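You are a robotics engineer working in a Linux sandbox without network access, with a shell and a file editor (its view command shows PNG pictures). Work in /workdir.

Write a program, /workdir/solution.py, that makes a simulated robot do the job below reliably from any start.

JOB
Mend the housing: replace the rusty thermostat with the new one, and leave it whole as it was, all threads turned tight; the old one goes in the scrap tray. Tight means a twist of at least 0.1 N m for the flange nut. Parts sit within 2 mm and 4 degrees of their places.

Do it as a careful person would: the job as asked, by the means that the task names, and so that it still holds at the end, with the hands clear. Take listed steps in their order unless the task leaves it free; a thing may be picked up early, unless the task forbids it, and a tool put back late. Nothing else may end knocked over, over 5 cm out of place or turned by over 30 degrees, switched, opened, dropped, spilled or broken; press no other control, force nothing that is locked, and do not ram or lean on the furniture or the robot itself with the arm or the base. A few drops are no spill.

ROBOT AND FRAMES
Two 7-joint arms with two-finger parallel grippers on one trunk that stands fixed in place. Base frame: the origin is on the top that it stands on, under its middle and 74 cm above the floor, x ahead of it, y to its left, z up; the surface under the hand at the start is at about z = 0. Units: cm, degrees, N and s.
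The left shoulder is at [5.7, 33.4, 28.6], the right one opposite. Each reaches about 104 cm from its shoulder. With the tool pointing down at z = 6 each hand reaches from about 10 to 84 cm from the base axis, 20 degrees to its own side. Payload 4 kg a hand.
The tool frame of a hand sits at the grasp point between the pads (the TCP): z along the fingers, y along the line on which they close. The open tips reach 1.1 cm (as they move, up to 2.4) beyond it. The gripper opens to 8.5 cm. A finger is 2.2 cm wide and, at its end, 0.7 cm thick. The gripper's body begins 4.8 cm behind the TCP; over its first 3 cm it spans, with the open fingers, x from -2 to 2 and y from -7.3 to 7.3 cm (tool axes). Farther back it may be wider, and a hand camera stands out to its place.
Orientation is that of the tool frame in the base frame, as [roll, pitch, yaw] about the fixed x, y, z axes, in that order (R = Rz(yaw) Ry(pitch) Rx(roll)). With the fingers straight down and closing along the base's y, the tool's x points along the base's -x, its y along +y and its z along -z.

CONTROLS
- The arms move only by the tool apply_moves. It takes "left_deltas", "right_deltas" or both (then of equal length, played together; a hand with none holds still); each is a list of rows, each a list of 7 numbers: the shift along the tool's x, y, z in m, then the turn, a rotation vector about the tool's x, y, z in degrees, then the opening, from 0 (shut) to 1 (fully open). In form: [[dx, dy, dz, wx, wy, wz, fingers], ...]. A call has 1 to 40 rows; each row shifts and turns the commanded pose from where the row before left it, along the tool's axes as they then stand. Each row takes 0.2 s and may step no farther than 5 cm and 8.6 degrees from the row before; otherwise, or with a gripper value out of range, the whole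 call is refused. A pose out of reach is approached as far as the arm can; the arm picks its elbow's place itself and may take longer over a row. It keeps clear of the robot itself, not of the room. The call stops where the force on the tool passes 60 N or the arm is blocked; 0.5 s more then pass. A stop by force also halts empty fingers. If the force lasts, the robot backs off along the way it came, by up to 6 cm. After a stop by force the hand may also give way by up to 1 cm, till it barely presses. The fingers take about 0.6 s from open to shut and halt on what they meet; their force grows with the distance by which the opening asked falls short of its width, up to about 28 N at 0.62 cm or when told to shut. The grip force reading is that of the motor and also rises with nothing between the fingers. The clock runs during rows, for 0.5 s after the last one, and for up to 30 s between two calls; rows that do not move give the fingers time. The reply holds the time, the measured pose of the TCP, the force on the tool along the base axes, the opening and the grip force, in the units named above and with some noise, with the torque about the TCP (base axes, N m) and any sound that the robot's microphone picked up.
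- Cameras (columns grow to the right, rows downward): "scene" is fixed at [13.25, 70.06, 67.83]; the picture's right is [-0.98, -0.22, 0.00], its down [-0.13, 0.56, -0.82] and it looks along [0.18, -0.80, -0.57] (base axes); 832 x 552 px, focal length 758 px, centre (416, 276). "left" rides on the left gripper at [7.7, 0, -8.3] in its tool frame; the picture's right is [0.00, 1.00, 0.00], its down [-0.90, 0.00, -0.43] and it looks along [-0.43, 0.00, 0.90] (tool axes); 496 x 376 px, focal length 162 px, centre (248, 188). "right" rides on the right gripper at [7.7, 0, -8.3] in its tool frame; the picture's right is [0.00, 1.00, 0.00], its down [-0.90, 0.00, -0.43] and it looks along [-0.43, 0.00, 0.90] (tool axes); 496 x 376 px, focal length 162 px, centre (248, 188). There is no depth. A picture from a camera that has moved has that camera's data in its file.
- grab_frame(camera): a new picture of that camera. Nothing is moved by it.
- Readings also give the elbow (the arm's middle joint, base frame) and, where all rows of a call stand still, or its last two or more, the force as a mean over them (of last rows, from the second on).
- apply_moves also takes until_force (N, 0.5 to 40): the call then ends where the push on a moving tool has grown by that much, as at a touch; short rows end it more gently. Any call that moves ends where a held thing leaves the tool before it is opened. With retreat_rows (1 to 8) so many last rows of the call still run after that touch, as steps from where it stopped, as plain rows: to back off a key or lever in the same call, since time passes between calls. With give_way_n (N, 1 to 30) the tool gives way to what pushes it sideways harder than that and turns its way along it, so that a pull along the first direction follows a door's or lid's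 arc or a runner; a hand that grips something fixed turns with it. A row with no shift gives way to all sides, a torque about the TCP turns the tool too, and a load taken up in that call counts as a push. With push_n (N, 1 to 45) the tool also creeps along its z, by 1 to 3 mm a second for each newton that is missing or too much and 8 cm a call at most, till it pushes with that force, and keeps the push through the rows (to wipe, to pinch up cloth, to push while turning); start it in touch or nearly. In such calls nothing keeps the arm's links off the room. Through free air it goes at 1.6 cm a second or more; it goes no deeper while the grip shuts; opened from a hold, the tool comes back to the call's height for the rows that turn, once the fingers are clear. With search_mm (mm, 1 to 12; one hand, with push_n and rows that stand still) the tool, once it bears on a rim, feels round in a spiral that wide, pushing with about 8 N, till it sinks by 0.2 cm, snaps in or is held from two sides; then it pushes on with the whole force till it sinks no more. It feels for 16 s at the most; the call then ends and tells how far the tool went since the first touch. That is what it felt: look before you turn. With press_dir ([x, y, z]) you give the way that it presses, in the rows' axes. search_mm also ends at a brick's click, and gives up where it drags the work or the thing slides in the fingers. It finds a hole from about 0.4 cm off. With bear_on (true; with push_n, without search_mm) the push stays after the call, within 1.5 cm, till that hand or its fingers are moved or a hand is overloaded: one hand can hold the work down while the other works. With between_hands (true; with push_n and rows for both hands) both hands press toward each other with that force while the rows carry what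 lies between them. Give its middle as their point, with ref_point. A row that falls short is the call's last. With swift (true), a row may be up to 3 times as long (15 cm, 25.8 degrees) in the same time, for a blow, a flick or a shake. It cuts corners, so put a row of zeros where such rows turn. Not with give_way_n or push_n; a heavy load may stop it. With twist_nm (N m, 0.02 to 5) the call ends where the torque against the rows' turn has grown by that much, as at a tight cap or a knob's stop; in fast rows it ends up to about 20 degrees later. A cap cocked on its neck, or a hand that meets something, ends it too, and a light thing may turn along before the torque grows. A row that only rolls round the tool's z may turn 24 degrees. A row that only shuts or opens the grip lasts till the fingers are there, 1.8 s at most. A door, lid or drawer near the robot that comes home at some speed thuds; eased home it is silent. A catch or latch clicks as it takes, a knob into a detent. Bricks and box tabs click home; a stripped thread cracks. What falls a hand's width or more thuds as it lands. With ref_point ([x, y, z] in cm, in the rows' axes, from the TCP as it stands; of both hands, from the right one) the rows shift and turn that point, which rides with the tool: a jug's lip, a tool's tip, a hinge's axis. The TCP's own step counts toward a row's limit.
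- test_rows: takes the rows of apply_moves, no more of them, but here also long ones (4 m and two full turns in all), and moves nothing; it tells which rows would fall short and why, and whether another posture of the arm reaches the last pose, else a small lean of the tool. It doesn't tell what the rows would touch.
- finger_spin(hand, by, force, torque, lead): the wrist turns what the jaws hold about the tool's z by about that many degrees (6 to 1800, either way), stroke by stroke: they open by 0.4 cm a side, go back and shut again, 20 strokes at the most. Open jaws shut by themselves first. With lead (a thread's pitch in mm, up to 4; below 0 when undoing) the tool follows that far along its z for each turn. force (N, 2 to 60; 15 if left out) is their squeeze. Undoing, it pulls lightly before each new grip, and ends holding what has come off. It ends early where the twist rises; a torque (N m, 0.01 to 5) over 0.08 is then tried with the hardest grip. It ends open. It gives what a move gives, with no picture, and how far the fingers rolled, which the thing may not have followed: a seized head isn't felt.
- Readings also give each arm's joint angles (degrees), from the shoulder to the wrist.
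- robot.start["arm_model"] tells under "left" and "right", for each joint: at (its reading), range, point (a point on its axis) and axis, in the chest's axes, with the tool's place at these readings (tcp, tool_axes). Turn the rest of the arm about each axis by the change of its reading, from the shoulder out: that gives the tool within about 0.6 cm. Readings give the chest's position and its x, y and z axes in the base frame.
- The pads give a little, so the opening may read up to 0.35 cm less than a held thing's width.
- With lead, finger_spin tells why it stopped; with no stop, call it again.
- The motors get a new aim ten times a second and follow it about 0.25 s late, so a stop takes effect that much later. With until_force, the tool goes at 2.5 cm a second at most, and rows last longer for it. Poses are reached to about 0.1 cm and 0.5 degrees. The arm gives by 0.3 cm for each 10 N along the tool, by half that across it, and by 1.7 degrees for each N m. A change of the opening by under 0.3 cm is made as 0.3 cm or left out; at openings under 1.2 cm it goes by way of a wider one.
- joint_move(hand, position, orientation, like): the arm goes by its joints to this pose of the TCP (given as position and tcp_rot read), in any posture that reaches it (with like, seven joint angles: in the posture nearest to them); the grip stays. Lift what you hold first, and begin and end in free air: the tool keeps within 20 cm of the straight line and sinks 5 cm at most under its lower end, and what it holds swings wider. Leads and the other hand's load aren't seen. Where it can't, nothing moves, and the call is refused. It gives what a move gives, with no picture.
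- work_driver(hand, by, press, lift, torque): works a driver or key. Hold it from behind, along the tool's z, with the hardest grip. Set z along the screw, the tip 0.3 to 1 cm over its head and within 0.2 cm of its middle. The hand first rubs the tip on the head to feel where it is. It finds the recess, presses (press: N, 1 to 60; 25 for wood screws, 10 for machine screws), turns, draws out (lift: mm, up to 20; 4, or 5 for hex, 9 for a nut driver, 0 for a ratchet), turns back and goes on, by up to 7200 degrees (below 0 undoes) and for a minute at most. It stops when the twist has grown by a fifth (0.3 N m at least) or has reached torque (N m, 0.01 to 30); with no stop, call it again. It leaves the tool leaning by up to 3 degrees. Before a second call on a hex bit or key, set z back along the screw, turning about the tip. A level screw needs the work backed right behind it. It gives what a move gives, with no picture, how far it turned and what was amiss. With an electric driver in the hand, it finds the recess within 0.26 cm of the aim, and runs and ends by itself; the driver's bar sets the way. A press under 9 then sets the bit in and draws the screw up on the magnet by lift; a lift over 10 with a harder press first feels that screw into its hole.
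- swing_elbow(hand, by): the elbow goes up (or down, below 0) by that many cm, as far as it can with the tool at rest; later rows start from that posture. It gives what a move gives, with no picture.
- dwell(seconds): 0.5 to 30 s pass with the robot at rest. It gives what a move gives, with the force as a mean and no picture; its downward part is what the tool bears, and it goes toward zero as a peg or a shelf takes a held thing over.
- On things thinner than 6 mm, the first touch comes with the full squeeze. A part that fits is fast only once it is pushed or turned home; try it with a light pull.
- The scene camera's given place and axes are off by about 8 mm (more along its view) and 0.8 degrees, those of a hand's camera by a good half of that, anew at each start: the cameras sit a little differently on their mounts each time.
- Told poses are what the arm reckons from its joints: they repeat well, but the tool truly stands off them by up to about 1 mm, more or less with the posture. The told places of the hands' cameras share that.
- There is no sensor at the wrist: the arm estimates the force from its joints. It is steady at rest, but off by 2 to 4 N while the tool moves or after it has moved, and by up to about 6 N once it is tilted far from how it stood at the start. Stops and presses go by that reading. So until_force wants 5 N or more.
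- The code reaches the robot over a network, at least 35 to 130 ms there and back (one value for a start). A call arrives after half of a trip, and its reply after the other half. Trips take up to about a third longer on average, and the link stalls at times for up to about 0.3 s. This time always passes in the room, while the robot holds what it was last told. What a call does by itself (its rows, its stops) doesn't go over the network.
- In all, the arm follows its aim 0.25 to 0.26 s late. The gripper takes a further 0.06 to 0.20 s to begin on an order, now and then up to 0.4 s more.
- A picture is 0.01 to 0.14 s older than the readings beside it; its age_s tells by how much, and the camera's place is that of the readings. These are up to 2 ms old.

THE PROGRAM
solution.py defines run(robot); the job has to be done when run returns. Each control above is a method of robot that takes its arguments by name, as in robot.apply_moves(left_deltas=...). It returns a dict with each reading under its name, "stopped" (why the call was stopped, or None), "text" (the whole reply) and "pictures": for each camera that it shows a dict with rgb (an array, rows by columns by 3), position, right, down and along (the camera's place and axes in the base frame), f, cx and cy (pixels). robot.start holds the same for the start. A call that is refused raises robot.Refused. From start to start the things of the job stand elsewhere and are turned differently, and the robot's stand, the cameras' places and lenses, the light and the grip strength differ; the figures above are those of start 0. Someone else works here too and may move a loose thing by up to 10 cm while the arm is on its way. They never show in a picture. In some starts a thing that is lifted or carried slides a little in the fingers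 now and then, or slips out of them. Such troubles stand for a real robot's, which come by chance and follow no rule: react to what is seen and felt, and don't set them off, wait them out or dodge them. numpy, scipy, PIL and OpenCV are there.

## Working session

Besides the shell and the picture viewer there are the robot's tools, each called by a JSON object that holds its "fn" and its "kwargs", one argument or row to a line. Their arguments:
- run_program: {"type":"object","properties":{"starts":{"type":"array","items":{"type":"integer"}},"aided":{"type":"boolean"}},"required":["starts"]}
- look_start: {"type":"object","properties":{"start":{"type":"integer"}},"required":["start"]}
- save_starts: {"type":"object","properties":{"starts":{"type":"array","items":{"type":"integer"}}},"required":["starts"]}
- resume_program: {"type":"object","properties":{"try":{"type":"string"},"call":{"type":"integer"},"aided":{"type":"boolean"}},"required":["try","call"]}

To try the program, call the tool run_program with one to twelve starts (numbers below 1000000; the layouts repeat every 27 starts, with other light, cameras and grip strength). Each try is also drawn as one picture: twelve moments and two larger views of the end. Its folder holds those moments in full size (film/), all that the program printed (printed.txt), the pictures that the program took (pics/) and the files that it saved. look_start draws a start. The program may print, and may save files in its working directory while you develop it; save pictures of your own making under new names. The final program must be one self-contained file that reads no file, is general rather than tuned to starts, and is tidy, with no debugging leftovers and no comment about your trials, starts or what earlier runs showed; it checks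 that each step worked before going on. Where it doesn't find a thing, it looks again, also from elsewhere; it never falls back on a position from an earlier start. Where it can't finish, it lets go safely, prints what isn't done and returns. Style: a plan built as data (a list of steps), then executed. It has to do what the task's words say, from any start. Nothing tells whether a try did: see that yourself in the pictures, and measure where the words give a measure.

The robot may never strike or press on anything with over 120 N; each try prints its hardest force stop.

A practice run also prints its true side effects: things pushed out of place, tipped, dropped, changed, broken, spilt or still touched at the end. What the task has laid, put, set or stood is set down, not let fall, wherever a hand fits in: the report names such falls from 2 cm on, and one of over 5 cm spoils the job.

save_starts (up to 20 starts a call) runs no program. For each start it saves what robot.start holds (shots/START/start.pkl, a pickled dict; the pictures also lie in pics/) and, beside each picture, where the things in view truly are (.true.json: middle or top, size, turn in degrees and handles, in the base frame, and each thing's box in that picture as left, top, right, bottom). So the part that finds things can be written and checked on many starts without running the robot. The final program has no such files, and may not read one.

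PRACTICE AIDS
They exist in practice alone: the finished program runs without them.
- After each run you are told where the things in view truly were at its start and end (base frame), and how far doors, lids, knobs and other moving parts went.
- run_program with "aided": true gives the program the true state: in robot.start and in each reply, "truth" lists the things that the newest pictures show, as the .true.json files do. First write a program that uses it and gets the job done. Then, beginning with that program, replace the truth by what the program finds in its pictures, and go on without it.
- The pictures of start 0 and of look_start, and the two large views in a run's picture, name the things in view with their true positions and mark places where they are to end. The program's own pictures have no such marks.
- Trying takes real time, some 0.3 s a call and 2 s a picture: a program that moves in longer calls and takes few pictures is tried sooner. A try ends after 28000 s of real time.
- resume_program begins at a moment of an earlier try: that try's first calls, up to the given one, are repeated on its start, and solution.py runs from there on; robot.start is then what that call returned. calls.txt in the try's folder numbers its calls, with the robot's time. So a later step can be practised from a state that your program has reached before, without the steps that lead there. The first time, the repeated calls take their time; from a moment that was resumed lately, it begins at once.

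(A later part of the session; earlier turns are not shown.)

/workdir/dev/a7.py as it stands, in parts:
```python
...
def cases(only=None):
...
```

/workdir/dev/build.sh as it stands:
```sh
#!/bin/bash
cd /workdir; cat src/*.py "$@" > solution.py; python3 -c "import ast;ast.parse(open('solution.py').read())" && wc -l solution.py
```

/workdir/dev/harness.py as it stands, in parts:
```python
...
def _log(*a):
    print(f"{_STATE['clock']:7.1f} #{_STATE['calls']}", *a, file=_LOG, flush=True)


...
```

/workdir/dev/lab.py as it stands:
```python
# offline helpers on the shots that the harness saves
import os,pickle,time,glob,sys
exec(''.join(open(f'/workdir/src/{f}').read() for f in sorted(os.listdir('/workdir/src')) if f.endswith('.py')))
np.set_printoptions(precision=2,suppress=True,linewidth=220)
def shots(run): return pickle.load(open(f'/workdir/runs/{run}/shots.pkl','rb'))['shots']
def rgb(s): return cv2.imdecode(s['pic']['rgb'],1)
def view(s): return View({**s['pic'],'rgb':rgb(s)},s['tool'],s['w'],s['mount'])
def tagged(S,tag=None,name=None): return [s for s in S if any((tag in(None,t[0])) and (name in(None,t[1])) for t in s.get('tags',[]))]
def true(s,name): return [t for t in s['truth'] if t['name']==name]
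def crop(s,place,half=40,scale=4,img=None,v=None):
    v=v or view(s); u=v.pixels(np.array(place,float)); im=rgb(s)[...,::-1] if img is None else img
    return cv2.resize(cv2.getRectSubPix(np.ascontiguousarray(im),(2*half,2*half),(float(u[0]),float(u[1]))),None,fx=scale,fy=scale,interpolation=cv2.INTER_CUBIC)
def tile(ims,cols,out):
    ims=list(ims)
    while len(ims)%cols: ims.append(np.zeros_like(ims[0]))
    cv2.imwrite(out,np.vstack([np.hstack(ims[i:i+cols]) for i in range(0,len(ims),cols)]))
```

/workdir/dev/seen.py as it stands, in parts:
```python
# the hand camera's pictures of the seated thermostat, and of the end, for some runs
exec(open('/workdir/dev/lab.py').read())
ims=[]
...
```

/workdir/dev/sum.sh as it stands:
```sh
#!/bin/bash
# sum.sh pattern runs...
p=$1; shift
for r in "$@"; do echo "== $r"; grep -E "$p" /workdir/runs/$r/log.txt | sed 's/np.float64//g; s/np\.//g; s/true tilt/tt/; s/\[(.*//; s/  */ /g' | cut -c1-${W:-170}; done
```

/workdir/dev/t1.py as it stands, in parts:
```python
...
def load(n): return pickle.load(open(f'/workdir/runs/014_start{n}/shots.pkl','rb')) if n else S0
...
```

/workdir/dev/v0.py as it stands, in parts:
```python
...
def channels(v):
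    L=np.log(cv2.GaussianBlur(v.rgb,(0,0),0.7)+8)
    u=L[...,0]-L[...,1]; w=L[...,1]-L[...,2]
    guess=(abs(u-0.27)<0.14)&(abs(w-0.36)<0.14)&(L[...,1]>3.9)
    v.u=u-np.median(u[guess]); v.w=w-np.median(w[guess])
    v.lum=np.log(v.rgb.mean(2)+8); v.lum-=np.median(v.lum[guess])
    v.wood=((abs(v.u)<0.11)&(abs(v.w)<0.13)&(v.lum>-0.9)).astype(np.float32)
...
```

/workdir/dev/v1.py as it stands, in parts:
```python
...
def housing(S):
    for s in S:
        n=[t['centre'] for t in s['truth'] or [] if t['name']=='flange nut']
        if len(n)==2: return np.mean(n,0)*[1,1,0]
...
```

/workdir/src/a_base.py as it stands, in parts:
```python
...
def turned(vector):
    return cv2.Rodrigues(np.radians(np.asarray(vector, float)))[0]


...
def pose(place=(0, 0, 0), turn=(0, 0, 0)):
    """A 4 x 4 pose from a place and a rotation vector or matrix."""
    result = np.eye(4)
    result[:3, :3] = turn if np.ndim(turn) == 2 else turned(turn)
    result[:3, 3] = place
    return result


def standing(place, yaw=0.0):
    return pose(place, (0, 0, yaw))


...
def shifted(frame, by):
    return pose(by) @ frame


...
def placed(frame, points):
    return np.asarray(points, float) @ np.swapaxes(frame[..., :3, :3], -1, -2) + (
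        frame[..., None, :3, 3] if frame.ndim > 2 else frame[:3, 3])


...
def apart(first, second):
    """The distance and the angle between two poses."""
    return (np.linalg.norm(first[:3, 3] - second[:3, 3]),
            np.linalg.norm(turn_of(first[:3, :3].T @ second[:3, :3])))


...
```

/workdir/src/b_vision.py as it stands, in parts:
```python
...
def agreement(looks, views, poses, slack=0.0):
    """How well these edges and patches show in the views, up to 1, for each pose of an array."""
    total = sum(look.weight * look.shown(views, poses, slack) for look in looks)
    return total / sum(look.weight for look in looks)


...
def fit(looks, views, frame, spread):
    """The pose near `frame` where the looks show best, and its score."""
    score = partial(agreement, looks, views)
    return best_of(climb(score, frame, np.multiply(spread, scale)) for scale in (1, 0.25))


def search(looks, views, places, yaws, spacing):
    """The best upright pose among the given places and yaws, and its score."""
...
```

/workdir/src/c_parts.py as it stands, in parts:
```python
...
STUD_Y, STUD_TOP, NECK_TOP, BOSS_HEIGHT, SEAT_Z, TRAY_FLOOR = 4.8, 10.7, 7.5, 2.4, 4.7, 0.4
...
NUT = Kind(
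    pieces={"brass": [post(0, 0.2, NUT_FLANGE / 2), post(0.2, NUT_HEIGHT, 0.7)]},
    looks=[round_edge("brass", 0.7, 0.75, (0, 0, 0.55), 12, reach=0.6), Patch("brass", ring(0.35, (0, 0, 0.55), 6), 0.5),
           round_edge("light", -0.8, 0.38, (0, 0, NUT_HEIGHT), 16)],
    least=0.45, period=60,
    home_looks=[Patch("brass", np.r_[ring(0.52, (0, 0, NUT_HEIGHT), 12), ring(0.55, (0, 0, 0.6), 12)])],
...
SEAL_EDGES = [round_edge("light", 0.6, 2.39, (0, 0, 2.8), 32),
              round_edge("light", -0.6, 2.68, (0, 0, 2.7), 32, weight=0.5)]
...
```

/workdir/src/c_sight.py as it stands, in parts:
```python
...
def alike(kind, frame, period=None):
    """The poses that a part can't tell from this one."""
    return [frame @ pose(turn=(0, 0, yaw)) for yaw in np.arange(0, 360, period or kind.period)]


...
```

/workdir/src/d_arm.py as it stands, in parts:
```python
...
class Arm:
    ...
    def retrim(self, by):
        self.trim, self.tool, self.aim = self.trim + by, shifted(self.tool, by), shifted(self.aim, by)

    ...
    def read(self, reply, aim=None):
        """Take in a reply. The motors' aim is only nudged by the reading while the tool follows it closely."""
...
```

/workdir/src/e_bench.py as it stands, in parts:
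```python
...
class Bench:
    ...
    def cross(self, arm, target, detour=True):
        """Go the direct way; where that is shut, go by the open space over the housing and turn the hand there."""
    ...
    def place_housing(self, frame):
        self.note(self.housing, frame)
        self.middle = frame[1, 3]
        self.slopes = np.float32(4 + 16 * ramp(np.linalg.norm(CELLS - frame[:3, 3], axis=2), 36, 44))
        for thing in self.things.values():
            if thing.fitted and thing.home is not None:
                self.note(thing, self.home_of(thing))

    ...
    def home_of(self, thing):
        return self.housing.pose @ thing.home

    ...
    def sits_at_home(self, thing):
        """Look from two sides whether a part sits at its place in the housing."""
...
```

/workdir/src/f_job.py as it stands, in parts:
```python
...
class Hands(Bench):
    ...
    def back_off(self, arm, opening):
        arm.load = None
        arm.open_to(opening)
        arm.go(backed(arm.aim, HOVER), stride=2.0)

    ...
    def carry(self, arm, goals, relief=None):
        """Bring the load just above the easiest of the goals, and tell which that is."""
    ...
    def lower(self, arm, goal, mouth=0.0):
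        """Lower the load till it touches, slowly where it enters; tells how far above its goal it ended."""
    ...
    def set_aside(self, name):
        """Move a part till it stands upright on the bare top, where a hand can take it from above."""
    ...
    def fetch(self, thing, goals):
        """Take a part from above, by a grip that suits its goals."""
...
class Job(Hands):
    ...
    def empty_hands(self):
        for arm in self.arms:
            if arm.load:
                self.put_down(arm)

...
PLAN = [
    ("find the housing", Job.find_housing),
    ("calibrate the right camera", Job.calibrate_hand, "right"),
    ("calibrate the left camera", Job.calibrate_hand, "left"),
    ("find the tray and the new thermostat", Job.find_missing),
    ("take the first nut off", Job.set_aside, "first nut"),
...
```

```bash
cd /workdir && cat > /tmp/v.py <<'EOF'
exec(open('/workdir/dev/lab.py').read())
S=shots('034_start123')
ims=[]
for s in tagged(S,'hold','new thermostat'):
    im=crop(s,placed(s['tool'],(0,0,3)),50,3); cv2.putText(im,str(s['call']),(3,16),0,0.6,(255,255,255),2); ims.append(im)
tile(ims,4,'/workdir/dev/out/h123.png')
EOF
python3 /tmp/v.py
```

```text
(no output)
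```

View /workdir/dev/out/h123.png

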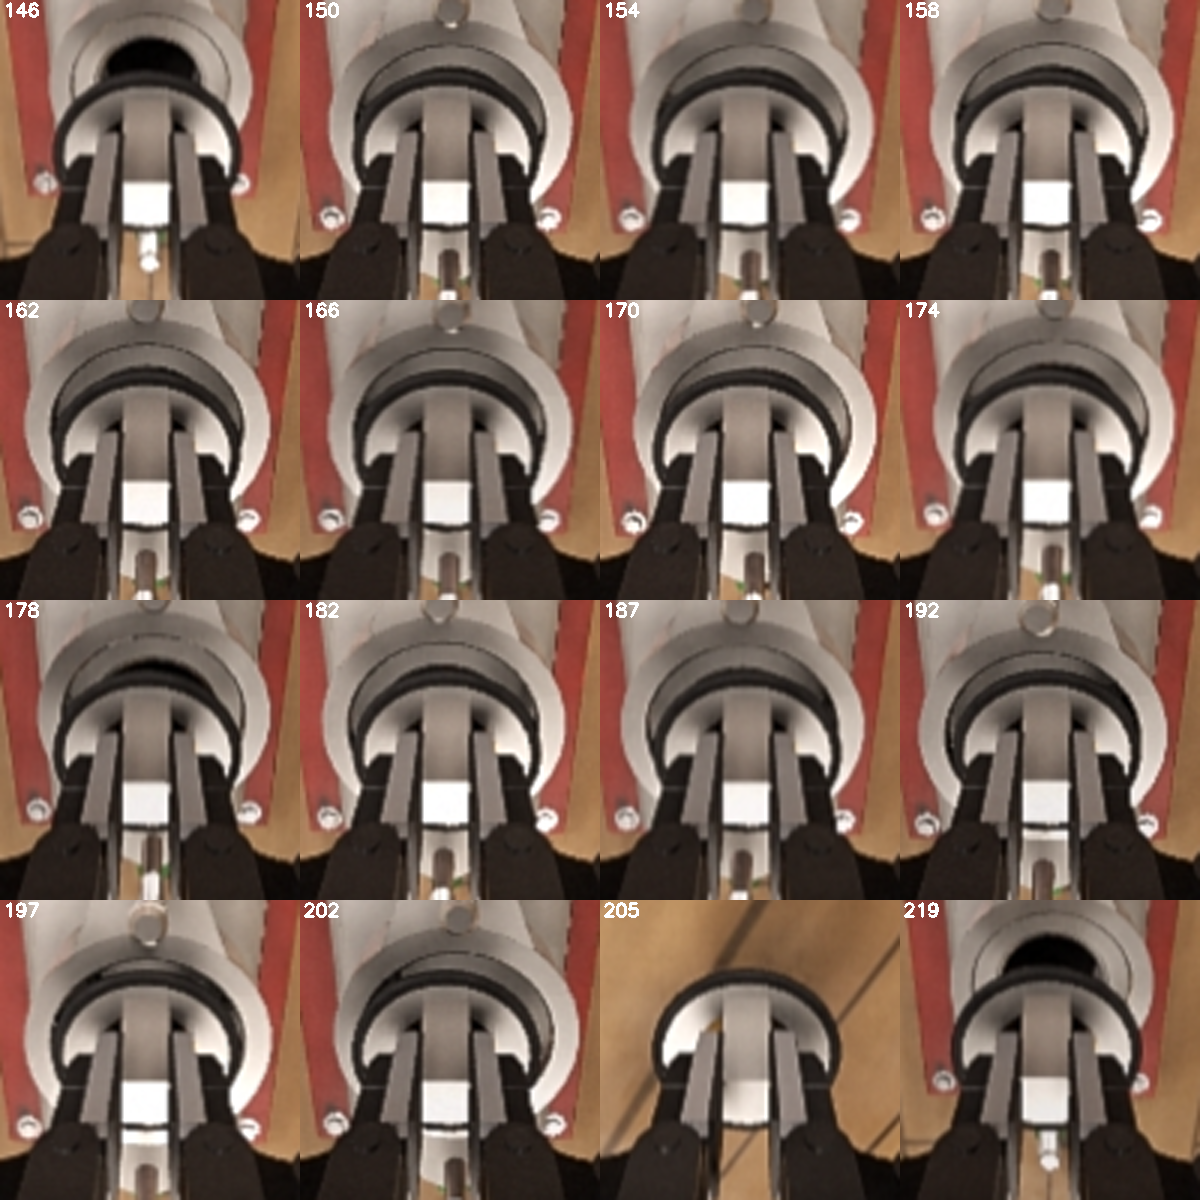

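```bash
cd /workdir && for t in 'new thermostat' outlet 'first nut' 'second nut'; do echo "$t: $(grep -h "CHECKED  $t" runs/02[5-7]_*/log.txt runs/034_*/log.txt | sed 's/.*score //' | sort -n | tr -d '\n' | cut -c1-330)"; done
cat > /tmp/v.py <<'EOF'
exec(open('/workdir/dev/lab.py').read())
out=[]
for r in sorted(glob.glob('/workdir/runs/02[67]_*')+glob.glob('/workdir/runs/034_*')):
    S=shots(os.path.basename(r))
    idx=[i for i,s in enumerate(S) if any(t[0]=='checked' and t[1]=='new thermostat' for t in s.get('tags',[]))]
    if not idx: continue
    i=idx[-1]; vs=[view(S[i-1]),view(S[i])]
    home=S[i]['things']['housing'][0]@standing((0,0,SEAT_Z),90)
    row=[agreement(SEAL_EDGES,vs,home[None])[0]]
    for off in (0.12,0.2):
        ps=[]
        for a in range(0,360,30):
            d=turned((0,0,a))@(1,0,0)
            c=home@pose((0,0,2.6))
            # the seal lies on the rim on the side d
            m=pose(c[:3,3]+off*d+(0,0,0.17),turned(np.cross(d,(0,0,1))*3.6)@c[:3,:3])
            ps.append(c@np.linalg.inv(m)@c@pose((0,0,-2.6)))
        sc=agreement(SEAL_EDGES,vs,np.array(ps)); row+=[sc.min(),np.median(sc),sc.max()]
    f,s=fit(SEAL_EDGES,vs,home,(0.1,0.1,0.1,0,0,0))
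    out.append(row+list(f[:3,3]-home[:3,3])+[s])
print(np.array(out))
EOF
python3 /tmp/v.py
```

```text
new thermostat: 0.72 0.76 0.78 0.80 0.80 0.81 0.81 0.81 0.82 0.83 0.84 0.85 0.85 0.85 0.86 0.86 0.86 0.86 0.87 0.87 0.87 0.87 0.87 0.87 0.87 0.88 0.88 0.89 0.89 0.90 0.90 0.90 0.91 0.91 0.91 0.91 0.92 0.92 0.92 0.92 0.93 0.93 0.94 0.94 0.95 
outlet: 0.44 0.48 0.49 0.52 0.52 0.52 0.53 0.53 0.53 0.53 0.53 0.53 0.54 0.54 0.55 0.55 0.55 0.55 0.55 0.55 0.55 0.56 0.56 0.57 0.57 0.58 0.58 0.58 0.58 0.58 0.59 0.59 0.59 0.59 0.59 0.59 0.60 0.60 0.61 0.62 0.62 0.63 0.64 0.64 0.68 
first nut: 0.21 0.27 0.33 0.41 0.42 0.42 0.43 0.44 0.45 0.47 0.47 0.49 0.50 0.50 0.51 0.51 0.51 0.53 0.53 0.54 0.54 0.54 0.55 0.55 0.55 0.56 0.57 0.58 0.59 0.59 0.59 0.59 0.61 0.61 0.62 0.62 0.64 0.65 0.67 0.68 0.68 0.70 0.72 0.74 0.76 0.77 0.77 
second nut: 0.35 0.39 0.39 0.41 0.42 0.42 0.43 0.44 0.45 0.46 0.46 0.47 0.47 0.50 0.50 0.53 0.54 0.54 0.54 0.54 0.55 0.55 0.55 0.57 0.57 0.57 0.58 0.58 0.58 0.58 0.60 0.61 0.63 0.64 0.65 0.66 0.66 0.69 0.69 0.70 0.70 0.74 0.74 0.74 0.76 
[[ 0.92  0.64  0.66  0.75  0.39  0.45  0.51  0.   -0.01 -0.09  0.95]
 [ 0.86  0.47  0.62  0.79  0.24  0.39  0.62  0.04  0.04 -0.07  0.92]
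 [ 0.93  0.47  0.67  0.91  0.27  0.44  0.78  0.03 -0.02 -0.01  0.95]
 [ 0.78  0.42  0.6   0.76  0.15  0.39  0.6  -0.03 -0.05 -0.11  0.92]
 [ 0.85  0.57  0.64  0.73  0.31  0.42  0.59  0.05  0.01 -0.03  0.91]
 [ 0.94  0.64  0.69  0.76  0.41  0.47  0.51  0.04  0.02  0.02  0.95]
 [ 0.87  0.58  0.64  0.77  0.26  0.41  0.63  0.04  0.02 -0.08  0.95]
 [ 0.91  0.47  0.63  0.81  0.27  0.39  0.64  0.    0.04 -0.08  0.94]
 [ 0.87  0.4   0.59  0.83  0.23  0.37  0.68  0.01  0.06 -0.06  0.92]
 [ 0.8   0.56  0.64  0.73  0.32  0.47  0.67  0.02  0.03 -0.08  0.86]
 [ 0.95  0.52  0.66  0.82  0.28  0.41  0.58 -0.   -0.03 -0.    0.95]
 [ 0.89  0.6   0.66  0.75  0.28  0.43  0.63  0.06  0.02 -0.02  0.96]
 [ 0.93  0.54  0.67  0.84  0.29  0.46  0.64  0.05 -0.02 -0.03  0.96]
 [ 0.88  0.46  0.65  0.78  0.18  0.43  0.66  0.06  0.07  0.02  0.97]
 [ 0.86  0.42  0.61  0.87  0.2   0.4   0.74  0.07 -0.05  0.    0.95]
 [ 0.85  0.37  0.56  0.82  0.17  0.37  0.66 -0.04 -0.05 -0.08  0.95]
 [ 0.91  0.34  0.61  0.85  0.15  0.35  0.67 -0.03 -0.03  0.01  0.93]
 [ 0.87  0.34  0.58  0.92  0.19  0.36  0.77  0.01 -0.04 -0.07  0.92]
 [ 0.9   0.46  0.64  0.85  0.24  0.42  0.68  0.05  0.03 -0.03  0.95]
 [ 0.82  0.5   0.63  0.77  0.3   0.4   0.6   0.04 -0.04 -0.11  0.91]
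 [ 0.92  0.57  0.67  0.81  0.33  0.47  0.54  0.04 -0.    0.04  0.94]
 [ 0.84  0.53  0.67  0.76  0.23  0.44  0.69  0.08  0.06  0.07  0.93]
 [ 0.92  0.53  0.67  0.8   0.33  0.45  0.59  0.03 -0.02 -0.06  0.94]
 [ 0.85  0.59  0.65  0.69  0.29  0.43  0.56  0.01  0.03 -0.06  0.9 ]
 [ 0.9   0.65  0.7   0.75  0.38  0.48  0.6   0.06 -0.   -0.01  0.94]
 [ 0.81  0.43  0.64  0.77  0.19  0.38  0.66  0.03  0.04 -0.07  0.94]
 [ 0.88  0.45  0.62  0.82  0.2   0.4   0.66  0.07  0.02 -0.03  0.94]
 [ 0.87  0.47  0.56  0.85  0.27  0.35  0.73  0.08  0.01  0.05  0.92]
 [ 0.86  0.62  0.64  0.68  0.36  0.45  0.49  0.03  0.01 -0.04  0.89]
 [ 0.92  0.56  0.63  0.77  0.29  0.43  0.57  0.01 -0.03 -0.07  0.95]
 [ 0.87  0.62  0.64  0.68  0.31  0.42  0.48  0.01 -0.   -0.09  0.94]
 [ 0.86  0.45  0.63  0.86  0.24  0.43  0.67  0.05 -0.06 -0.01  0.93]
 [ 0.81  0.5   0.65  0.78  0.23  0.4   0.7   0.08 -0.06  0.    0.94]
 [ 0.9   0.5   0.61  0.8   0.22  0.39  0.65  0.07 -0.02 -0.03  0.95]
 [ 0.72  0.4   0.57  0.83  0.17  0.35  0.69  0.09 -0.05 -0.09  0.9 ]]
```

```bash
cd /workdir && cat > /tmp/z.py <<'EOF'
import re,glob,numpy as np
def vec(s): return np.array([float(x) for x in s.split()])
for r in sorted(glob.glob('/workdir/runs/02[5-7]_*')+glob.glob('/workdir/runs/03[4-9]_*')+glob.glob('/workdir/runs/04*')):
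    try: L=open(r+'/log.txt').read().split('\n')
    except: continue
    tool=None; out=[]
    for l in L:
        m=re.search(r'apply_ (\w) \d+ \{.*?\} \[(.*?)\]',l)
        if m: tool=vec(m.group(2))
        m=re.search(r'(CLOSED|HOLD|LOWERED) (\w) new thermostat est \[(.*?)\].*?w ([\d.]+)(?: +score ([\d.]+))?',l)
        if m:
            e=vec(m.group(3))
            if m.group(1)=='CLOSED': out.append(f"| {m.group(2)} grip {tool[2]-e[2]-5.6:+.2f}" if abs(float(m.group(4))-1.2)<.2 else '| other')
            elif m.group(1)=='HOLD': out.append(f"fit {tool[2]-e[2]-5.6:+.2f} ({m.group(5)})")
            elif e[2]>4: out.append(f"END {tool[2]-10.3:+.2f}")
    print(r[-9:],' '.join(out)[:170])
EOF
python3 /tmp/z.py; grep -h 'SLIDE' runs/0{18,19,2[0-4]}*/log.txt | sed 's/  */ /g' | cut -c1-120 | head -40; grep -l 'CHECKED  first nut.*score 0.[23]' runs/02[5-7]*/log.txt runs/034*/log.txt | xargs grep 'CHECKED  first nut.*score 0.[23]'
```

```text
5_start51 | l grip -0.08 fit -0.19 (0.43) END -0.12
5_start52 | r grip -0.03 fit -0.03 (0.48) END -0.04
5_start53 | l grip -0.07 fit -0.68 (0.41) END -0.07 fit -0.20 (0.44) END +0.07
5_start54 | r grip +0.11 fit +0.20 (0.46) END +0.09
5_start55 | other
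5_start56 | r grip +0.04 fit -0.11 (0.50) END +0.00
5_start57 | other | r grip -0.03 fit -0.23 (0.46) END -0.04
5_start58 | r grip +0.01 fit +0.03 (0.49) END +0.00
5_start59 | r grip +0.05 fit +0.05 (0.77) | r grip -0.01 fit +0.04 (0.45) END -0.03
5_start60 | other | other | r grip -0.04 fit -0.07 (0.48) END -0.08
5_start61 | r grip -0.05 fit +0.09 (0.46) END -0.06
5_start62 
6_start55 | r grip +0.08 fit +0.31 (0.82) | other | r grip +0.01 fit +0.01 (0.47) END -0.06
6_start62 | l grip -0.03 fit +0.26 (0.79) | l grip -0.07 fit -0.29 (0.41) END +0.12 fit -0.21 (0.47) END +0.30 fit -0.25 (0.48) END +0.35 fit -0.26 (0.45) END +0.07 fit -0.23 (0.48
6_start63 | r grip +0.07 fit +0.22 (0.73) | r grip +0.03 fit +0.06 (0.46) END +0.03
6_start64 | other | other | other | other | other
6_start65 | r grip -0.03 fit -0.04 (0.47) END -0.03
6_start66 | r grip +0.02 fit +0.08 (0.44) END +0.00
6_start67 | r grip -0.09 fit -0.16 (0.46) END -0.13
6_start68 | r grip -0.03 fit -0.03 (0.48) END -0.04
6_start69 | l grip -0.02 fit -0.12 (0.39) END -0.02
6_start70 | l grip +0.09 fit +0.24 (0.75) | l grip -0.03 fit -0.29 (0.39) END +0.26 fit -0.38 (0.47) END +0.37 fit -0.27 (0.48) END +0.36 fit -0.32 (0.47) END +0.35 fit -0.29 (0.48
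6_start71 | r grip -0.05 fit +0.70 (0.51) END +0.66
6_start72 | other | l grip -0.12 fit -0.05 (0.40) END -0.11
_start111 | r grip +0.02 fit +0.51 (0.43) END +0.50
_start118 | r grip +0.04 fit -0.02 (0.44) END +0.03
7_start64 | r grip -0.09 fit -0.02 (0.46) END -0.12
7_start65 | r grip -0.04 fit -0.18 (0.44) END -0.01
7_start72 | other | l grip -0.04 fit +0.09 (0.39) END -0.06
7_start73 | l grip +0.03 fit +0.03 (0.17) END +0.00
7_start74 | r grip -0.03 fit -0.23 (0.45) END -0.08
7_start75 | l grip +0.04 fit -0.44 (0.41) END +0.44 fit -0.26 (0.43) END +0.58 fit +0.13 (0.44) END +0.68 fit +0.13 (0.46) END +0.69 fit +0.14 (0.45) END +0.30
7_start76 | l grip +0.02 | other | r grip +0.00 fit +0.07 (0.48) END -0.03
7_start77 | r grip +0.00 fit +0.04 (0.48) END -0.01
7_start84 | r grip -0.03 fit -0.11 (0.43) END -0.04
7_start91 | r grip -0.02 fit -0.09 (0.49) END -0.03
_start120 | r grip +0.00 fit +0.15 (0.47) END -0.03
_start121 | r grip -0.03 fit -0.04 (0.50) END -0.08
_start122 | other | other | r grip -0.01 fit -0.24 (0.40) END -0.03
_start123 | l grip +0.05 fit -0.90 (0.35) END +0.25 fit -0.70 (0.40) END +0.45 fit -0.79 (0.36) END +0.46 fit -0.71 (0.39) END +0.40 fit -0.70 (0.39) END +0.30 fit -0.77 (0.41) END
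_start124 | l grip +0.01 fit +0.13 (0.76) | l grip -0.03 fit +0.49 (0.43) END +0.65
_start125 | r grip -0.03 fit -0.03 (0.44) END -0.06
_start126 | other | l grip +0.01 fit +0.22 (0.38) END +0.23
_start127 | l grip -0.03 fit +0.19 (0.48) END +0.25
_start128 | r grip +0.04 fit -0.02 (0.46) END +0.02
_start129 | l grip +0.02 fit +0.10 (0.52) END -0.02
_start130 | l grip -0.07 fit -0.11 (0.42) END -0.10
_start131 | r grip -0.02 fit -0.04 (0.44) END +0.40 fit +0.82 (0.46) END +0.41
 504.2 #81 SLIDE second nut [0.1 0.17 2.71] 1 -> [ 0.19 -0.15 2.7 ] 1 at [49. 1.2 1.5] w 1.28
 867.6 #207 SLIDE second nut [-0.18 0.05 2.81] 0 -> [-0.09 0.03 2.99] 5 at [26. -3.8 10.7] w 1.33
 872.5 #209 SLIDE second nut [-0.08 0. 2.98] 5 -> [-0.03 0.02 2.88] 0 at [26. -3.8 10.6] w 1.27
 628.6 #161 SLIDE outlet [ 0. -0.04 6.66] 0 -> [0.02 0.01 7.13] 3 at [36. 5.98 11.4 ] w 3.01
 497.8 #77 SLIDE second nut [0.13 0.14 3.02] 1 -> [ 0.06 -0.16 2.96] 1 at [ 24. -13. 6.5] w 1.29
 513.7 #80 SLIDE second nut [-0.18 -0.02 2.93] 1 -> [-0.95 -0.73 4.01] 0 at [42.7 7.6 0. ] w 0.0
 292.1 #61 SLIDE first nut [-0.2 0. 3.19] 1 -> [0.15 0.08 3.22] 0 at [39. 28.1 1.8] w 1.29
 585.8 #141 SLIDE new thermostat [ 0.13 -0.03 5.52] 0 -> [-0.19 -0.11 5.51] 0 at [36.1 11.1 8.8] w 1.2
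 300.4 #64 SLIDE first nut [0.04 0.04 2.8 ] 1 -> [-0.24 -0.05 2.72] 1 at [48.9 20.8 1.3] w 1.27
 571.9 #127 SLIDE rusty thermostat [-0.02 0.03 6.3 ] 1 -> [-0.02 0.05 6.8 ] 1 at [17.3 -2. 1. ] w 1.2
 572.5 #129 SLIDE rusty thermostat [-0.02 0.05 6.8 ] 1 -> [0.1 0.21 7.42] 0 at [17.1 -2. 0.4] w 0.0
 286.7 #58 SLIDE first nut [-0.01 -0.18 2.74] 0 -> [-0.03 0.13 2.77] 1 at [43.2 21.9 1.1] w 1.28
 504.4 #79 SLIDE second nut [-0.07 -0.12 2.93] 0 -> [0.04 0.15 2.91] 0 at [ 32.1 -11.2 1.2] w 1.28
 549.5 #98 SLIDE second nut [-0.13 -0.01 2.87] 1 -> [-0.83 0.64 3.88] 0 at [47.4 1.2 0. ] w 0.0
 662.2 #169 SLIDE outlet [-0.16 0.07 6.71] 0 -> [ 5.38 2.6 13.67] 0 at [38.45 -7.75 0. ] w 0.0
 352.8 #78 SLIDE first nut [-0.01 -0.01 2.74] 2 -> [0.7 0.76 3.96] 0 at [32.4 21.7 0. ] w 0.0
 637.2 #135 SLIDE second nut [0.42 0.05 1.96] 101 -> [0.37 0.08 1.94] 59 at [22. 1.9 2.3] w 1.66
 688.5 #169 SLIDE outlet [0.01 0.04 6.75] 0 -> [ 0.05 -0.01 7.17] 4 at [20.84 13.6 0.7 ] w 3.01
 692.7 #173 SLIDE outlet [0.07 0.05 7.23] 4 -> [ 0.02 -0.02 6.85] 0 at [20.85 13.58 0.1 ] w 3.01
 758.0 #209 SLIDE rusty thermostat [ 0.16 -0.05 0.93] 66 -> [1.99 0.13 2.78] 4 at [ 34.7 -13.9 1.2] w 5.38
 762.8 #213 SLIDE rusty thermostat [1.99 0.09 2.78] 4 -> [1.94 0.12 2.65] 1 at [ 34.8 -13.9 0. ] w 5.38
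 731.1 #224 SLIDE outlet [2.12 0.45 2.86] 113 -> [5.7 1.32 5.93] 6 at [ 17.57 -18.88 2.3 ] w 3.0
 737.9 #230 SLIDE outlet [5.57 1.27 5.97] 4 -> [5.11 1.26 5.9 ] 0 at [ 17.59 -19.18 0. ] w 3.0
 858.4 #316 SLIDE first nut [0.15 0. 2.77] 0 -> [ 0.02 -0.04 2.8 ] 3 at [31. 15.8 10.7] w 1.33
 860.0 #317 SLIDE first nut [ 0.02 -0.04 2.8 ] 3 -> [ 0.03 -0.03 2.66] 0 at [31. 15.8 10.7] w 1.33
 1049.2 #312 SLIDE second nut [0.44 0.09 2.04] 103 -> [0.42 0.08 2.09] 58 at [18.1 12.1 2.2] w 1.68
 933.3 #359 SLIDE outlet [ 2.61 -0.43 0.85] 113 -> [ 2.54 -0.42 0.92] 46 at [13. -2. 7.7] w 2.96
 1088.3 #457 SLIDE new thermostat [ 0.14 -0.06 1.13] 67 -> [ 1.87 -0.03 2.74] 2 at [35. 33. 1.5] w 5.37
 483.1 #190 SLIDE first nut [0.33 0.05 1.98] 102 -> [ 0.26 -0.01 2. ] 47 at [18.9 12.9 2.4] w 1.68
 616.3 #282 SLIDE first nut [ 0.51 -0.02 1.96] 103 -> [ 0.46 -0.03 1.92] 62 at [23. 11.9 2.3] w 1.68
 675.1 #318 SLIDE first nut [-1.06 0.01 1.9 ] 102 -> [-1. -0.03 1.93] 41 at [23. 8. 2.3] w 1.52
 1282.5 #585 SLIDE new thermostat [-1.2 0.01 1.16] 139 -> [-1.24 0. 1.12] 48 at [22.1 17. 4. ] w 3.16
 1332.1 #614 SLIDE new thermostat [0.22 0.01 1.16] 66 -> [ 1.38 -0.02 3.25] 2 at [21. 17. 1.4] w 5.32
 502.9 #191 SLIDE first nut [ 0.49 -0.05 1.94] 102 -> [ 0.54 -0.04 1.96] 63 at [35. 27.9 2.3] w 1.68
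 605.3 #254 SLIDE first nut [-1.17 -0.01 1.82] 102 -> [-1.1 0.03 1.75] 40 at [44. 22.9 2.5] w 1.48
 350.2 #82 SLIDE first nut [0.01 0.05 2.65] 1 -> [0.29 0.04 2.7 ] 0 at [23.2 14.8 6.9] w 1.27
 908.1 #300 SLIDE outlet [ 2.3 -0.68 2.17] 109 -> [ 2.3 -0.72 2.18] 13 at [16. 19.3 6.9] w 3.01
  878.5 #210 CHECKED  first nut est [36.   10.76  9.9 ] 0 tilt 0 score 0.21 
  886.7 #216 CHECKED  first nut est [36.   10.76  9.9 ] 0 tilt 0 score 0.27 
 1327.5 #248 CHECKED  first nut est [36.   10.76  9.9 ] 0 tilt 0 score 0.33 
```

```bash
cd /workdir && W=130 dev/sum.sh 'LET GO.*rusty|CHOSE.*new th' 034_start125 034_start129; grep '   pic' runs/034_start125/log.txt | sed -n 30,40p | tr '\n' ' '
cat > dev/restore.py <<'EOF'

# practice: go on from the state of an earlier try
def _restore(job):
    import glob
    best = None
    for path in glob.glob(_FROM):
        data = _pickle.load(open(path + "/shots.pkl", "rb"))
        for at, shot in enumerate(data["shots"]):
            arm = job.arms[shot["side"] == "left"]
            gap = np.linalg.norm(arm.tool[:3, 3] + shot["trim"] - shot["tool"][:3, 3]) + apart(arm.tool, shot["tool"])[1] / 10
            if best is None or gap < best[0]:
                best = gap, path, data, at
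    gap, path, data, at = best
    _log("RESTORE", path, at, gap)
    for arm in job.arms:
        arm.mount = data["mounts"][arm.side]
        arm.retrim([s for s in data["shots"] if s["side"] == arm.side][-1]["trim"] if any(s["side"] == arm.side and s["trim"].any() for s in data["shots"]) else np.zeros(3))
        arm.opening = arm.width
    for n, (p, known, fitted) in data["shots"][at + 1]["things"].items():
        t = job.things[n]; t.pose, t.known, t.fitted = p, known, fitted
    job.bare = data["bare"]
    job.place_housing(job.housing.pose)
EOF
cat > dev/x7.py <<'EOF'
_FROM = "/workdir/runs/034_start12[59]"
def _cock(job):
    thing = job.things["new thermostat"]
    goals = alike(thing.kind, job.home_of(thing))
    for offset in [(0, 0, 0), (0, .12, 0), (0, .18, 0), (0, -.12, 0), (0, -.18, 0), (.15, 0, 0), (-.15, 0, 0), (0, .25, 0), (0, -.25, 0), (.2, 0, 0), (-.2, 0, 0)]:
        try:
            arm = job.fetch(thing, lambda: goals)
            goal = job.carry(arm, goals)
            job.lower(arm, shifted(goal, offset), 0.4)
            end = arm.tool[2, 3] - 10.3
            thing.pose, thing.known = goal, False
            job.back_off(arm, arm.width + thing.kind.play)
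            job.sits_at_home(thing)
            t = [t for t in _STATE["fresh"] if t["name"] == "new thermostat"][0]
            _log("RESULT", offset, round(end, 2), t["centre"], t["tilt"], t["foot_top_z"])
            thing.known = thing.fitted = True
            job.set_aside(thing.name)
        except Trouble:
            job.empty_hands()
PLAN[:] = [("restore", _restore), ("x", _cock)]
EOF
dev/build.sh dev/harness.py dev/restore.py dev/x7.py
```

```text
== 034_start125
 593.9 #137 LET GO r rusty thermostat est [ 34.18 -14.16 0.4 ] 63 tilt 0 w 3.0 score 0.73 
 593.9 #137 CHOSE new thermostat est [20.77 2.61 0. ] -97 tilt 0 {'starts': 4, 'cost': (0.9760163383743837), 'grip': (1.2, (180.0)
 593.9 #137 CHOSE new thermostat est [20.77 2.61 0. ] -97 tilt 0 {'starts': 4, 'cost': (4.7657484099917555), 'grip': (1.2, (180.0)
== 034_start129
 603.3 #137 LET GO r rusty thermostat est [27.37 -0.28 0.4 ] 94 tilt 0 w 3.01 score 0.83 
 603.3 #137 CHOSE new thermostat est [33.93 37.26 0. ] 30 tilt 0 {'starts': 4, 'cost': (8.272124699654963), 'grip': (1.2, (179.999
 603.3 #137 CHOSE new thermostat est [33.93 37.26 0. ] 30 tilt 0 {'starts': 4, 'cost': (13.039302536858786), 'grip': (1.2, (179.99
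  325.2 #87    pic 29   534.6 #96    pic 30   541.5 #102    pic 31   558.4 #110    pic 32   567.4 #116    pic 33   573.9 #122    pic 34   577.3 #125    pic 35   587.2 #131    pic 36   593.9 #137    pic 37   598.2 #141    pic 38   606.7 #147    pic 39 1737 solution.py
```

{"fn": "resume_program", "kwargs": {
  "try": "034_start125",
  "call": 137,
  "aided": true
}}

```text
start 125: the program ran to its end; ended at 1069 s after 366 calls; force stops 0; side effects: none; picture: runs/035_start125/film.png
truly, at the start (base frame, cm): new thermostat middle [20.8, 2.7, 2.3], turned -99.0 degrees; water outlet middle [34.8, 6.0, 11.5], turned -90.0 degrees; flange nut middle [36.0, 10.8, 10.5], turned -90.0 degrees; flange nut middle [36.0, 1.2, 10.5], turned -90.0 degrees; scrap tray top [34.0, -14.6, 0.4], turned -117.0 degrees; scrap tray middle [34.0, -14.6, 1.5], turned -117.0 degrees; leaflet middle [57.4, 16.0, 13.3], turned -91.0 degrees
truly, at the end (base frame, cm): new thermostat middle [21.0, 2.0, 2.3], turned -90.0 degrees; water outlet middle [21.9, 13.0, 4.0], turned -60.0 degrees; flange nut middle [39.9, 23.0, 0.6], turned 30.0 degrees; flange nut middle [24.1, -6.0, 0.6], turned -30.0 degrees; rusty thermostat middle [34.2, -14.1, 2.7], turned -115.0 degrees; scrap tray top [34.0, -14.6, 0.4], turned -117.0 degrees; scrap tray middle [34.0, -14.6, 1.5], turned -117.0 degrees; rust loosener can middle [75.2, -36.0, 11.0], turned -95.0 degrees; thread seal bottle middle [74.0, -48.5, 8.7], turned -81.0 degrees
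end 1068.9 s, 366 calls, 77 pictures, cpu 13
```

{"fn": "resume_program", "kwargs": {
  "try": "034_start129",
  "call": 137,
  "aided": true
}}

```text
start 129: the program ran to its end; ended at 1084 s after 364 calls; force stops 0; side effects: none; picture: runs/036_start129/film.png
truly, at the start (base frame, cm): new thermostat middle [33.9, 37.2, 2.3], turned 30.0 degrees; water outlet middle [34.8, 16.0, 11.5], turned -90.0 degrees; flange nut middle [36.0, 20.8, 10.5], turned -90.0 degrees; flange nut middle [36.0, 11.2, 10.5], turned -90.0 degrees; scrap tray top [27.4, -0.8, 0.4], turned -101.0 degrees; leaflet middle [63.4, 7.3, 13.3], turned -87.0 degrees; scrap tray middle [27.4, -0.8, 1.5], turned -101.0 degrees
truly, at the end (base frame, cm): new thermostat middle [48.1, 3.1, 2.3], turned -90.0 degrees; water outlet middle [19.7, 17.0, 4.0], turned -90.0 degrees; flange nut middle [46.1, 31.9, 0.6], turned 30.0 degrees; flange nut middle [42.0, -1.1, 0.6], turned 0.0 degrees; rusty thermostat middle [27.4, -0.3, 2.7], turned -86.0 degrees; scrap tray top [27.4, -0.8, 0.4], turned -101.0 degrees
end 1083.8 s, 364 calls, 77 pictures, cpu 13
```

```bash
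cd /workdir && W=150 dev/sum.sh 'RESTORE|RESULT|TROUBLE|CHECKED|HOLD.*est \[3[56]' $(cd runs; ls -d 035_* 036_*)
```

```text
== 035_start125
 0.0 #0 RESTORE /workdir/runs/034_start125 37 0.034142134726239726
 606.7 #10 HOLD r new thermostat est [35.96 5.91 8.72] -90 tilt 0 ERR [-0.04 -0.09 -0.08] -0.1 tt 1 inhand [0.09 0.04 5.54] w 1.2 score 0.44 
 622.2 #20 CHECKED new thermostat est [35.95 5.95 4.7 ] 90 tilt 0 ERR [-0.05 -0.15 0. ] 0.1 tt 0 score 0.85 
 622.2 #20 RESULT (0, 0, 0) -0.07 [36.0, 6.1, 7.0] 0 [4.7, 9.3]
 649.8 #43 HOLD r new thermostat est [35.96 5.94 8.88] 90 tilt 0 ERR [-0.04 -0.06 0.08] 0.1 tt 0 inhand [0.06 0.04 5.58] w 1.2 score 0.46 
 664.9 #53 CHECKED new thermostat est [35.95 5.95 4.7 ] 90 tilt 0 ERR [-0.05 -0.15 0. ] 0.1 tt 0 score 0.82 
 664.9 #53 RESULT (0, 0.12, 0) -0.03 [36.0, 6.1, 7.0] 0 [4.7, 9.3]
 691.9 #76 HOLD r new thermostat est [35.99 6. 8.69] 90 tilt 0 ERR [-0.01 -0.1 -0.01] -0.6 tt 0 inhand [0.1 0.01 5.62] w 1.2 score 0.45 
 705.9 #85 CHECKED new thermostat est [35.95 5.95 4.7 ] 90 tilt 0 ERR [-0.05 0.05 0. ] -0.9 tt 0 score 0.74 
 705.9 #85 RESULT (0, 0.18, 0) 0.26 [36.0, 5.9, 7.0] 0 [4.7, 9.3]
 733.1 #108 HOLD r new thermostat est [35.97 6.03 8.83] 90 tilt 0 ERR [-0.03 -0.07 0.03] 0.0 tt 0 inhand [0.07 0.03 5.62] w 1.2 score 0.45 
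 748.1 #118 CHECKED new thermostat est [35.95 5.95 4.7 ] 90 tilt 0 ERR [0.05 0.05 0. ] 0.1 tt 0 score 0.73 
 748.1 #118 RESULT (0, -0.12, 0) -0.05 [35.9, 5.9, 7.0] 0 [4.7, 9.3]
 775.0 #141 HOLD r new thermostat est [36.01 5.94 8.83] 90 tilt 0 ERR [ 0.01 -0.06 0.03] 0.0 tt 0 inhand [ 0.06 -0.01 5.6 ] w 1.2 score 0.44 
 790.6 #151 CHECKED new thermostat est [35.95 5.95 4.7 ] 90 tilt 0 ERR [-0.05 0.05 0. ] 0.1 tt 0 score 0.71 
 790.6 #151 RESULT (0, -0.18, 0) -0.04 [36.0, 5.9, 7.0] 0 [4.7, 9.3]
 817.4 #174 HOLD r new thermostat est [36. 5.91 8.75] 90 tilt 0 ERR [ 0. -0.09 -0.05] -0.0 tt 0 inhand [ 0.09 -0. 5.6 ] w 1.2 score 0.45 
 832.6 #184 CHECKED new thermostat est [35.95 5.95 4.7 ] 90 tilt 0 ERR [-0.15 -0.05 0. ] 0.1 tt 0 score 0.73 
 832.6 #184 RESULT (0.15, 0, 0) 0.04 [36.1, 6.0, 7.0] 0 [4.7, 9.3]
 860.0 #207 HOLD r new thermostat est [35.94 5.95 8.79] 90 tilt 0 ERR [ 0.04 -0.05 -0.01] 0.1 tt 0 inhand [ 0.05 -0.04 5.58] w 1.2 score 0.45 
 875.4 #217 CHECKED new thermostat est [35.95 5.95 4.7 ] 90 tilt 0 ERR [ 0.05 -0.05 0. ] 0.1 tt 0 score 0.81 
 875.4 #217 RESULT (-0.15, 0, 0) -0.07 [35.9, 6.0, 7.0] 0 [4.7, 9.3]
 902.6 #240 HOLD r new thermostat est [36.02 5.92 8.69] 90 tilt 0 ERR [ 0.02 -0.08 -0.01] -0.6 tt 0 inhand [ 0.08 -0.02 5.62] w 1.2 score 0.45 
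 916.5 #249 CHECKED new thermostat est [35.95 5.95 4.7 ] 90 tilt 0 ERR [-0.05 0.05 0. ] 0.1 tt 0 score 0.79 
 916.5 #249 RESULT (0, 0.25, 0) 0.34 [36.0, 5.9, 7.0] 0 [4.7, 9.3]
 943.9 #272 HOLD r new thermostat est [36. 5.99 8.85] 90 tilt 0 ERR [-0. -0.01 0.05] -0.5 tt 1 inhand [0.01 0. 5.62] w 1.2 score 0.45 
 959.5 #282 CHECKED new thermostat est [35.95 5.95 4.7 ] 90 tilt 0 ERR [-0.05 0.05 0. ] 0.1 tt 0 score 0.74 
 959.5 #282 RESULT (0, -0.25, 0) -0.01 [36.0, 5.9, 7.0] 0 [4.7, 9.3]
 987.1 #305 HOLD r new thermostat est [35.95 5.98 8.84] 90 tilt 0 ERR [-0.05 -0.02 0.14] 0.1 tt 0 inhand [0.02 0.05 5.65] w 1.2 score 0.44 
 1002.2 #315 CHECKED new thermostat est [35.95 5.95 4.7 ] 90 tilt 0 ERR [-0.15 -0.05 0. ] 0.1 tt 0 score 0.66 
 1002.2 #315 RESULT (0.2, 0, 0) -0.01 [36.1, 6.0, 7.0] 0 [4.7, 9.3]
 1029.4 #338 HOLD r new thermostat est [35.95 5.96 8.82] 90 tilt 0 ERR [-0.05 -0.04 -0.08] 0.0 tt 0 inhand [0.04 0.05 5.55] w 1.2 score 0.45 
 1044.6 #348 CHECKED new thermostat est [35.95 5.95 4.7 ] 90 tilt 0 ERR [ 0.05 -0.05 0. ] 0.1 tt 0 score 0.82 
 1044.6 #348 RESULT (-0.2, 0, 0) -0.05 [35.9, 6.0, 7.0] 0 [4.7, 9.3]
== 036_start129
 0.0 #0 RESTORE /workdir/runs/034_start129 37 0.03449489742783168
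 624.1 #13 HOLD l new thermostat est [35.96 16.08 8.86] -90 tilt 0 ERR [-0.14 0.08 0.06] -0.3 tt 1 inhand [ 0.08 -0.14 5.58] w 1.21 score 0.49 
 638.4 #24 CHECKED new thermostat est [35.97 15.99 4.7 ] 90 tilt 0 ERR [-0.13 0.09 0. ] -0.0 tt 0 score 0.79 
 638.4 #24 RESULT (0, 0, 0) -0.05 [36.1, 15.9, 7.0] 0 [4.7, 9.3]
 666.6 #46 HOLD l new thermostat est [36. 16.05 8.81] 90 tilt 0 ERR [-0.1 0.05 0.01] 0.1 tt 0 inhand [ 0.05 -0.1 5.55] w 1.21 score 0.49 
 680.0 #56 CHECKED new thermostat est [35.97 15.99 4.7 ] 90 tilt 0 ERR [-0.13 -0.01 0. ] -0.0 tt 0 score 0.86 
 680.0 #56 RESULT (0, 0.12, 0) -0.05 [36.1, 16.0, 7.0] 0 [4.7, 9.3]
 707.7 #78 HOLD l new thermostat est [35.96 16.04 8.95] 90 tilt 0 ERR [-0.14 -0.06 0.15] -0.0 tt 0 inhand [-0.06 -0.14 5.61] w 1.21 score 0.49 
 721.1 #88 CHECKED new thermostat est [35.97 15.99 4.7 ] 90 tilt 0 ERR [-0.13 -0.01 0. ] -0.0 tt 0 score 0.90 
 721.1 #88 RESULT (0, 0.18, 0) 0.19 [36.1, 16.0, 7.0] 0 [4.7, 9.3]
 749.2 #110 HOLD l new thermostat est [35.96 16. 8.95] 90 tilt 0 ERR [-0.14 -0.1 0.15] 0.2 tt 0 inhand [-0.1 -0.14 5.68] w 1.21 score 0.50 
 763.7 #121 CHECKED new thermostat est [35.97 15.99 4.7 ] 90 tilt 0 ERR [-0.13 -0.01 0. ] -0.0 tt 0 score 0.81 
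 763.7 #121 RESULT (0, -0.12, 0) -0.02 [36.1, 16.0, 7.0] 0 [4.7, 9.3]
 792.9 #143 HOLD l new thermostat est [36. 16.05 9.03] 90 tilt 0 ERR [-0.1 -0.05 0.13] -0.3 tt 0 inhand [-0.05 -0.1 5.52] w 1.21 score 0.50 
 806.1 #153 CHECKED new thermostat est [35.97 15.99 4.7 ] 90 tilt 0 ERR [-0.13 0.09 0. ] -0.0 tt 0 score 0.76 
 806.1 #153 RESULT (0, -0.18, 0) -0.07 [36.1, 15.9, 7.0] 0 [4.7, 9.3]
 835.7 #176 HOLD l new thermostat est [36. 15.98 8.92] 90 tilt 0 ERR [-0.1 -0.02 0.12] 0.0 tt 0 inhand [-0.02 -0.1 5.58] w 1.21 score 0.48 
 848.6 #186 CHECKED new thermostat est [35.97 15.99 4.7 ] 90 tilt 0 ERR [-0.03 -0.01 0. ] 1.0 tt 0 score 0.94 
 848.6 #186 RESULT (0.15, 0, 0) 0.21 [36.0, 16.0, 7.0] 0 [4.7, 9.3]
 877.0 #208 HOLD l new thermostat est [35.95 16.07 8.83] 90 tilt 0 ERR [-0.15 -0.03 0.03] 0.7 tt 0 inhand [-0.03 -0.15 5.5 ] w 1.21 score 0.48 
 890.5 #218 CHECKED new thermostat est [35.97 15.99 4.7 ] 90 tilt 0 ERR [ 0.07 -0.01 0. ] -0.0 tt 0 score 0.89 
 890.5 #218 RESULT (-0.15, 0, 0) -0.12 [35.9, 16.0, 7.0] 0 [4.7, 9.3]
 919.0 #240 HOLD l new thermostat est [35.92 16. 8.84] 90 tilt 0 ERR [-0.08 -0. 0.04] 0.3 tt 1 inhand [-0. -0.08 5.67] w 1.21 score 0.49 
 932.7 #250 CHECKED new thermostat est [35.97 15.99 4.7 ] 90 tilt 0 ERR [-0.03 -0.11 0. ] -1.0 tt 0 score 0.84 
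 932.7 #250 RESULT (0, 0.25, 0) 0.31 [36.0, 16.1, 7.0] 0 [4.7, 9.3]
 960.6 #272 HOLD l new thermostat est [35.92 16.08 8.84] 90 tilt 0 ERR [-0.18 -0.02 0.04] 0.1 tt 0 inhand [-0.02 -0.18 5.58] w 1.21 score 0.49 
 973.2 #282 CHECKED new thermostat est [35.97 15.99 4.7 ] 90 tilt 0 ERR [-0.03 -0.01 0. ] -0.0 tt 0 score 0.85 
 973.2 #282 RESULT (0, -0.25, 0) 0.39 [36.0, 16.0, 7.0] 0 [4.7, 9.3]
 1002.3 #304 HOLD l new thermostat est [35.94 16.09 9.02] 90 tilt 0 ERR [-0.06 -0.01 0.12] 0.1 tt 0 inhand [-0.01 -0.06 5.49] w 1.21 score 0.50 
 1015.5 #314 CHECKED new thermostat est [35.97 15.99 4.7 ] 90 tilt 0 ERR [-0.13 -0.01 0. ] -0.0 tt 0 score 0.80 
 1015.5 #314 RESULT (0.2, 0, 0) 0.18 [36.1, 16.0, 7.0] 0 [4.7, 9.3]
 1044.1 #336 HOLD l new thermostat est [35.92 16.07 9.08] 90 tilt 0 ERR [-0.18 -0.03 0.18] -0.0 tt 0 inhand [-0.03 -0.18 5.6 ] w 1.21 score 0.47 
 1057.9 #347 CHECKED new thermostat est [35.97 15.99 4.7 ] 90 tilt 0 ERR [ 0.07 -0.01 0. ] -0.0 tt 0 score 0.91 
 1057.9 #347 RESULT (-0.2, 0, 0) -0.03 [35.9, 16.0, 7.0] 0 [4.7, 9.3]
```

```bash
cd /workdir && grep -l 'CHECKED  first nut.*score 0.2' runs/02[5-7]*/log.txt runs/034*/log.txt; cat > /tmp/v.py <<'EOF'
exec(open('/workdir/dev/lab.py').read())
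pos=[];neg=[];cases=[]
for r in sorted(glob.glob('/workdir/runs/02[567]_*')+glob.glob('/workdir/runs/034_*')):
    S=shots(os.path.basename(r))
    for i,s in enumerate(S):
        for t in s.get('tags',[]):
            if t[0]=='checked' and t[1] in('first nut','second nut','outlet'):
                H=s['things']['housing'][0]
                ys={'first nut':[(4.8,1)],'second nut':[(-4.8,1)],'outlet':[(4.8,0),(-4.8,0)]}[t[1]]
                for y,there in ys:
                    cases.append((r[-12:],there,[S[i-1],S[i]],H@standing((0,y,9.9))))
pickle.dump(cases,open('/tmp/nutcases.pkl','wb'))
sc=[]
for r,there,ss,home in cases:
    sc.append(agreement(NUT.home_looks,[view(s) for s in ss],home[None])[0])
sc=np.array(sc); th=np.array([c[1] for c in cases])
print('present',np.sort(sc[th==1])[:10],'absent',np.sort(sc[th==0])[-10:])
ims=[]
for k in list(np.argsort(np.where(th==1,sc,9))[:4])+list(np.argsort(np.where(th==0,-sc,9))[:2]):
    r,there,ss,home=cases[k]
    for s in ss:
        v=view(s); p=placed(home,(0,0,.7))
        im=crop(s,p,20,5); cv2.putText(im,f'{r[-7:]} {sc[k]:.2f}',(3,16),0,0.5,(0,255,0),1); ims.append(im)
        ims.append(crop(s,p,20,5,img=np.dstack([np.uint8(255*v.channels['brass'])]*3)))
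tile(ims,4,'/workdir/dev/out/nutchk.png')
EOF
python3 /tmp/v.py
```

```text
runs/025_start53/log.txt
present [0.35 0.39 0.39 0.41 0.42 0.42 0.42 0.43 0.43 0.45] absent [0. 0. 0. 0. 0. 0. 0. 0. 0. 0.]
```

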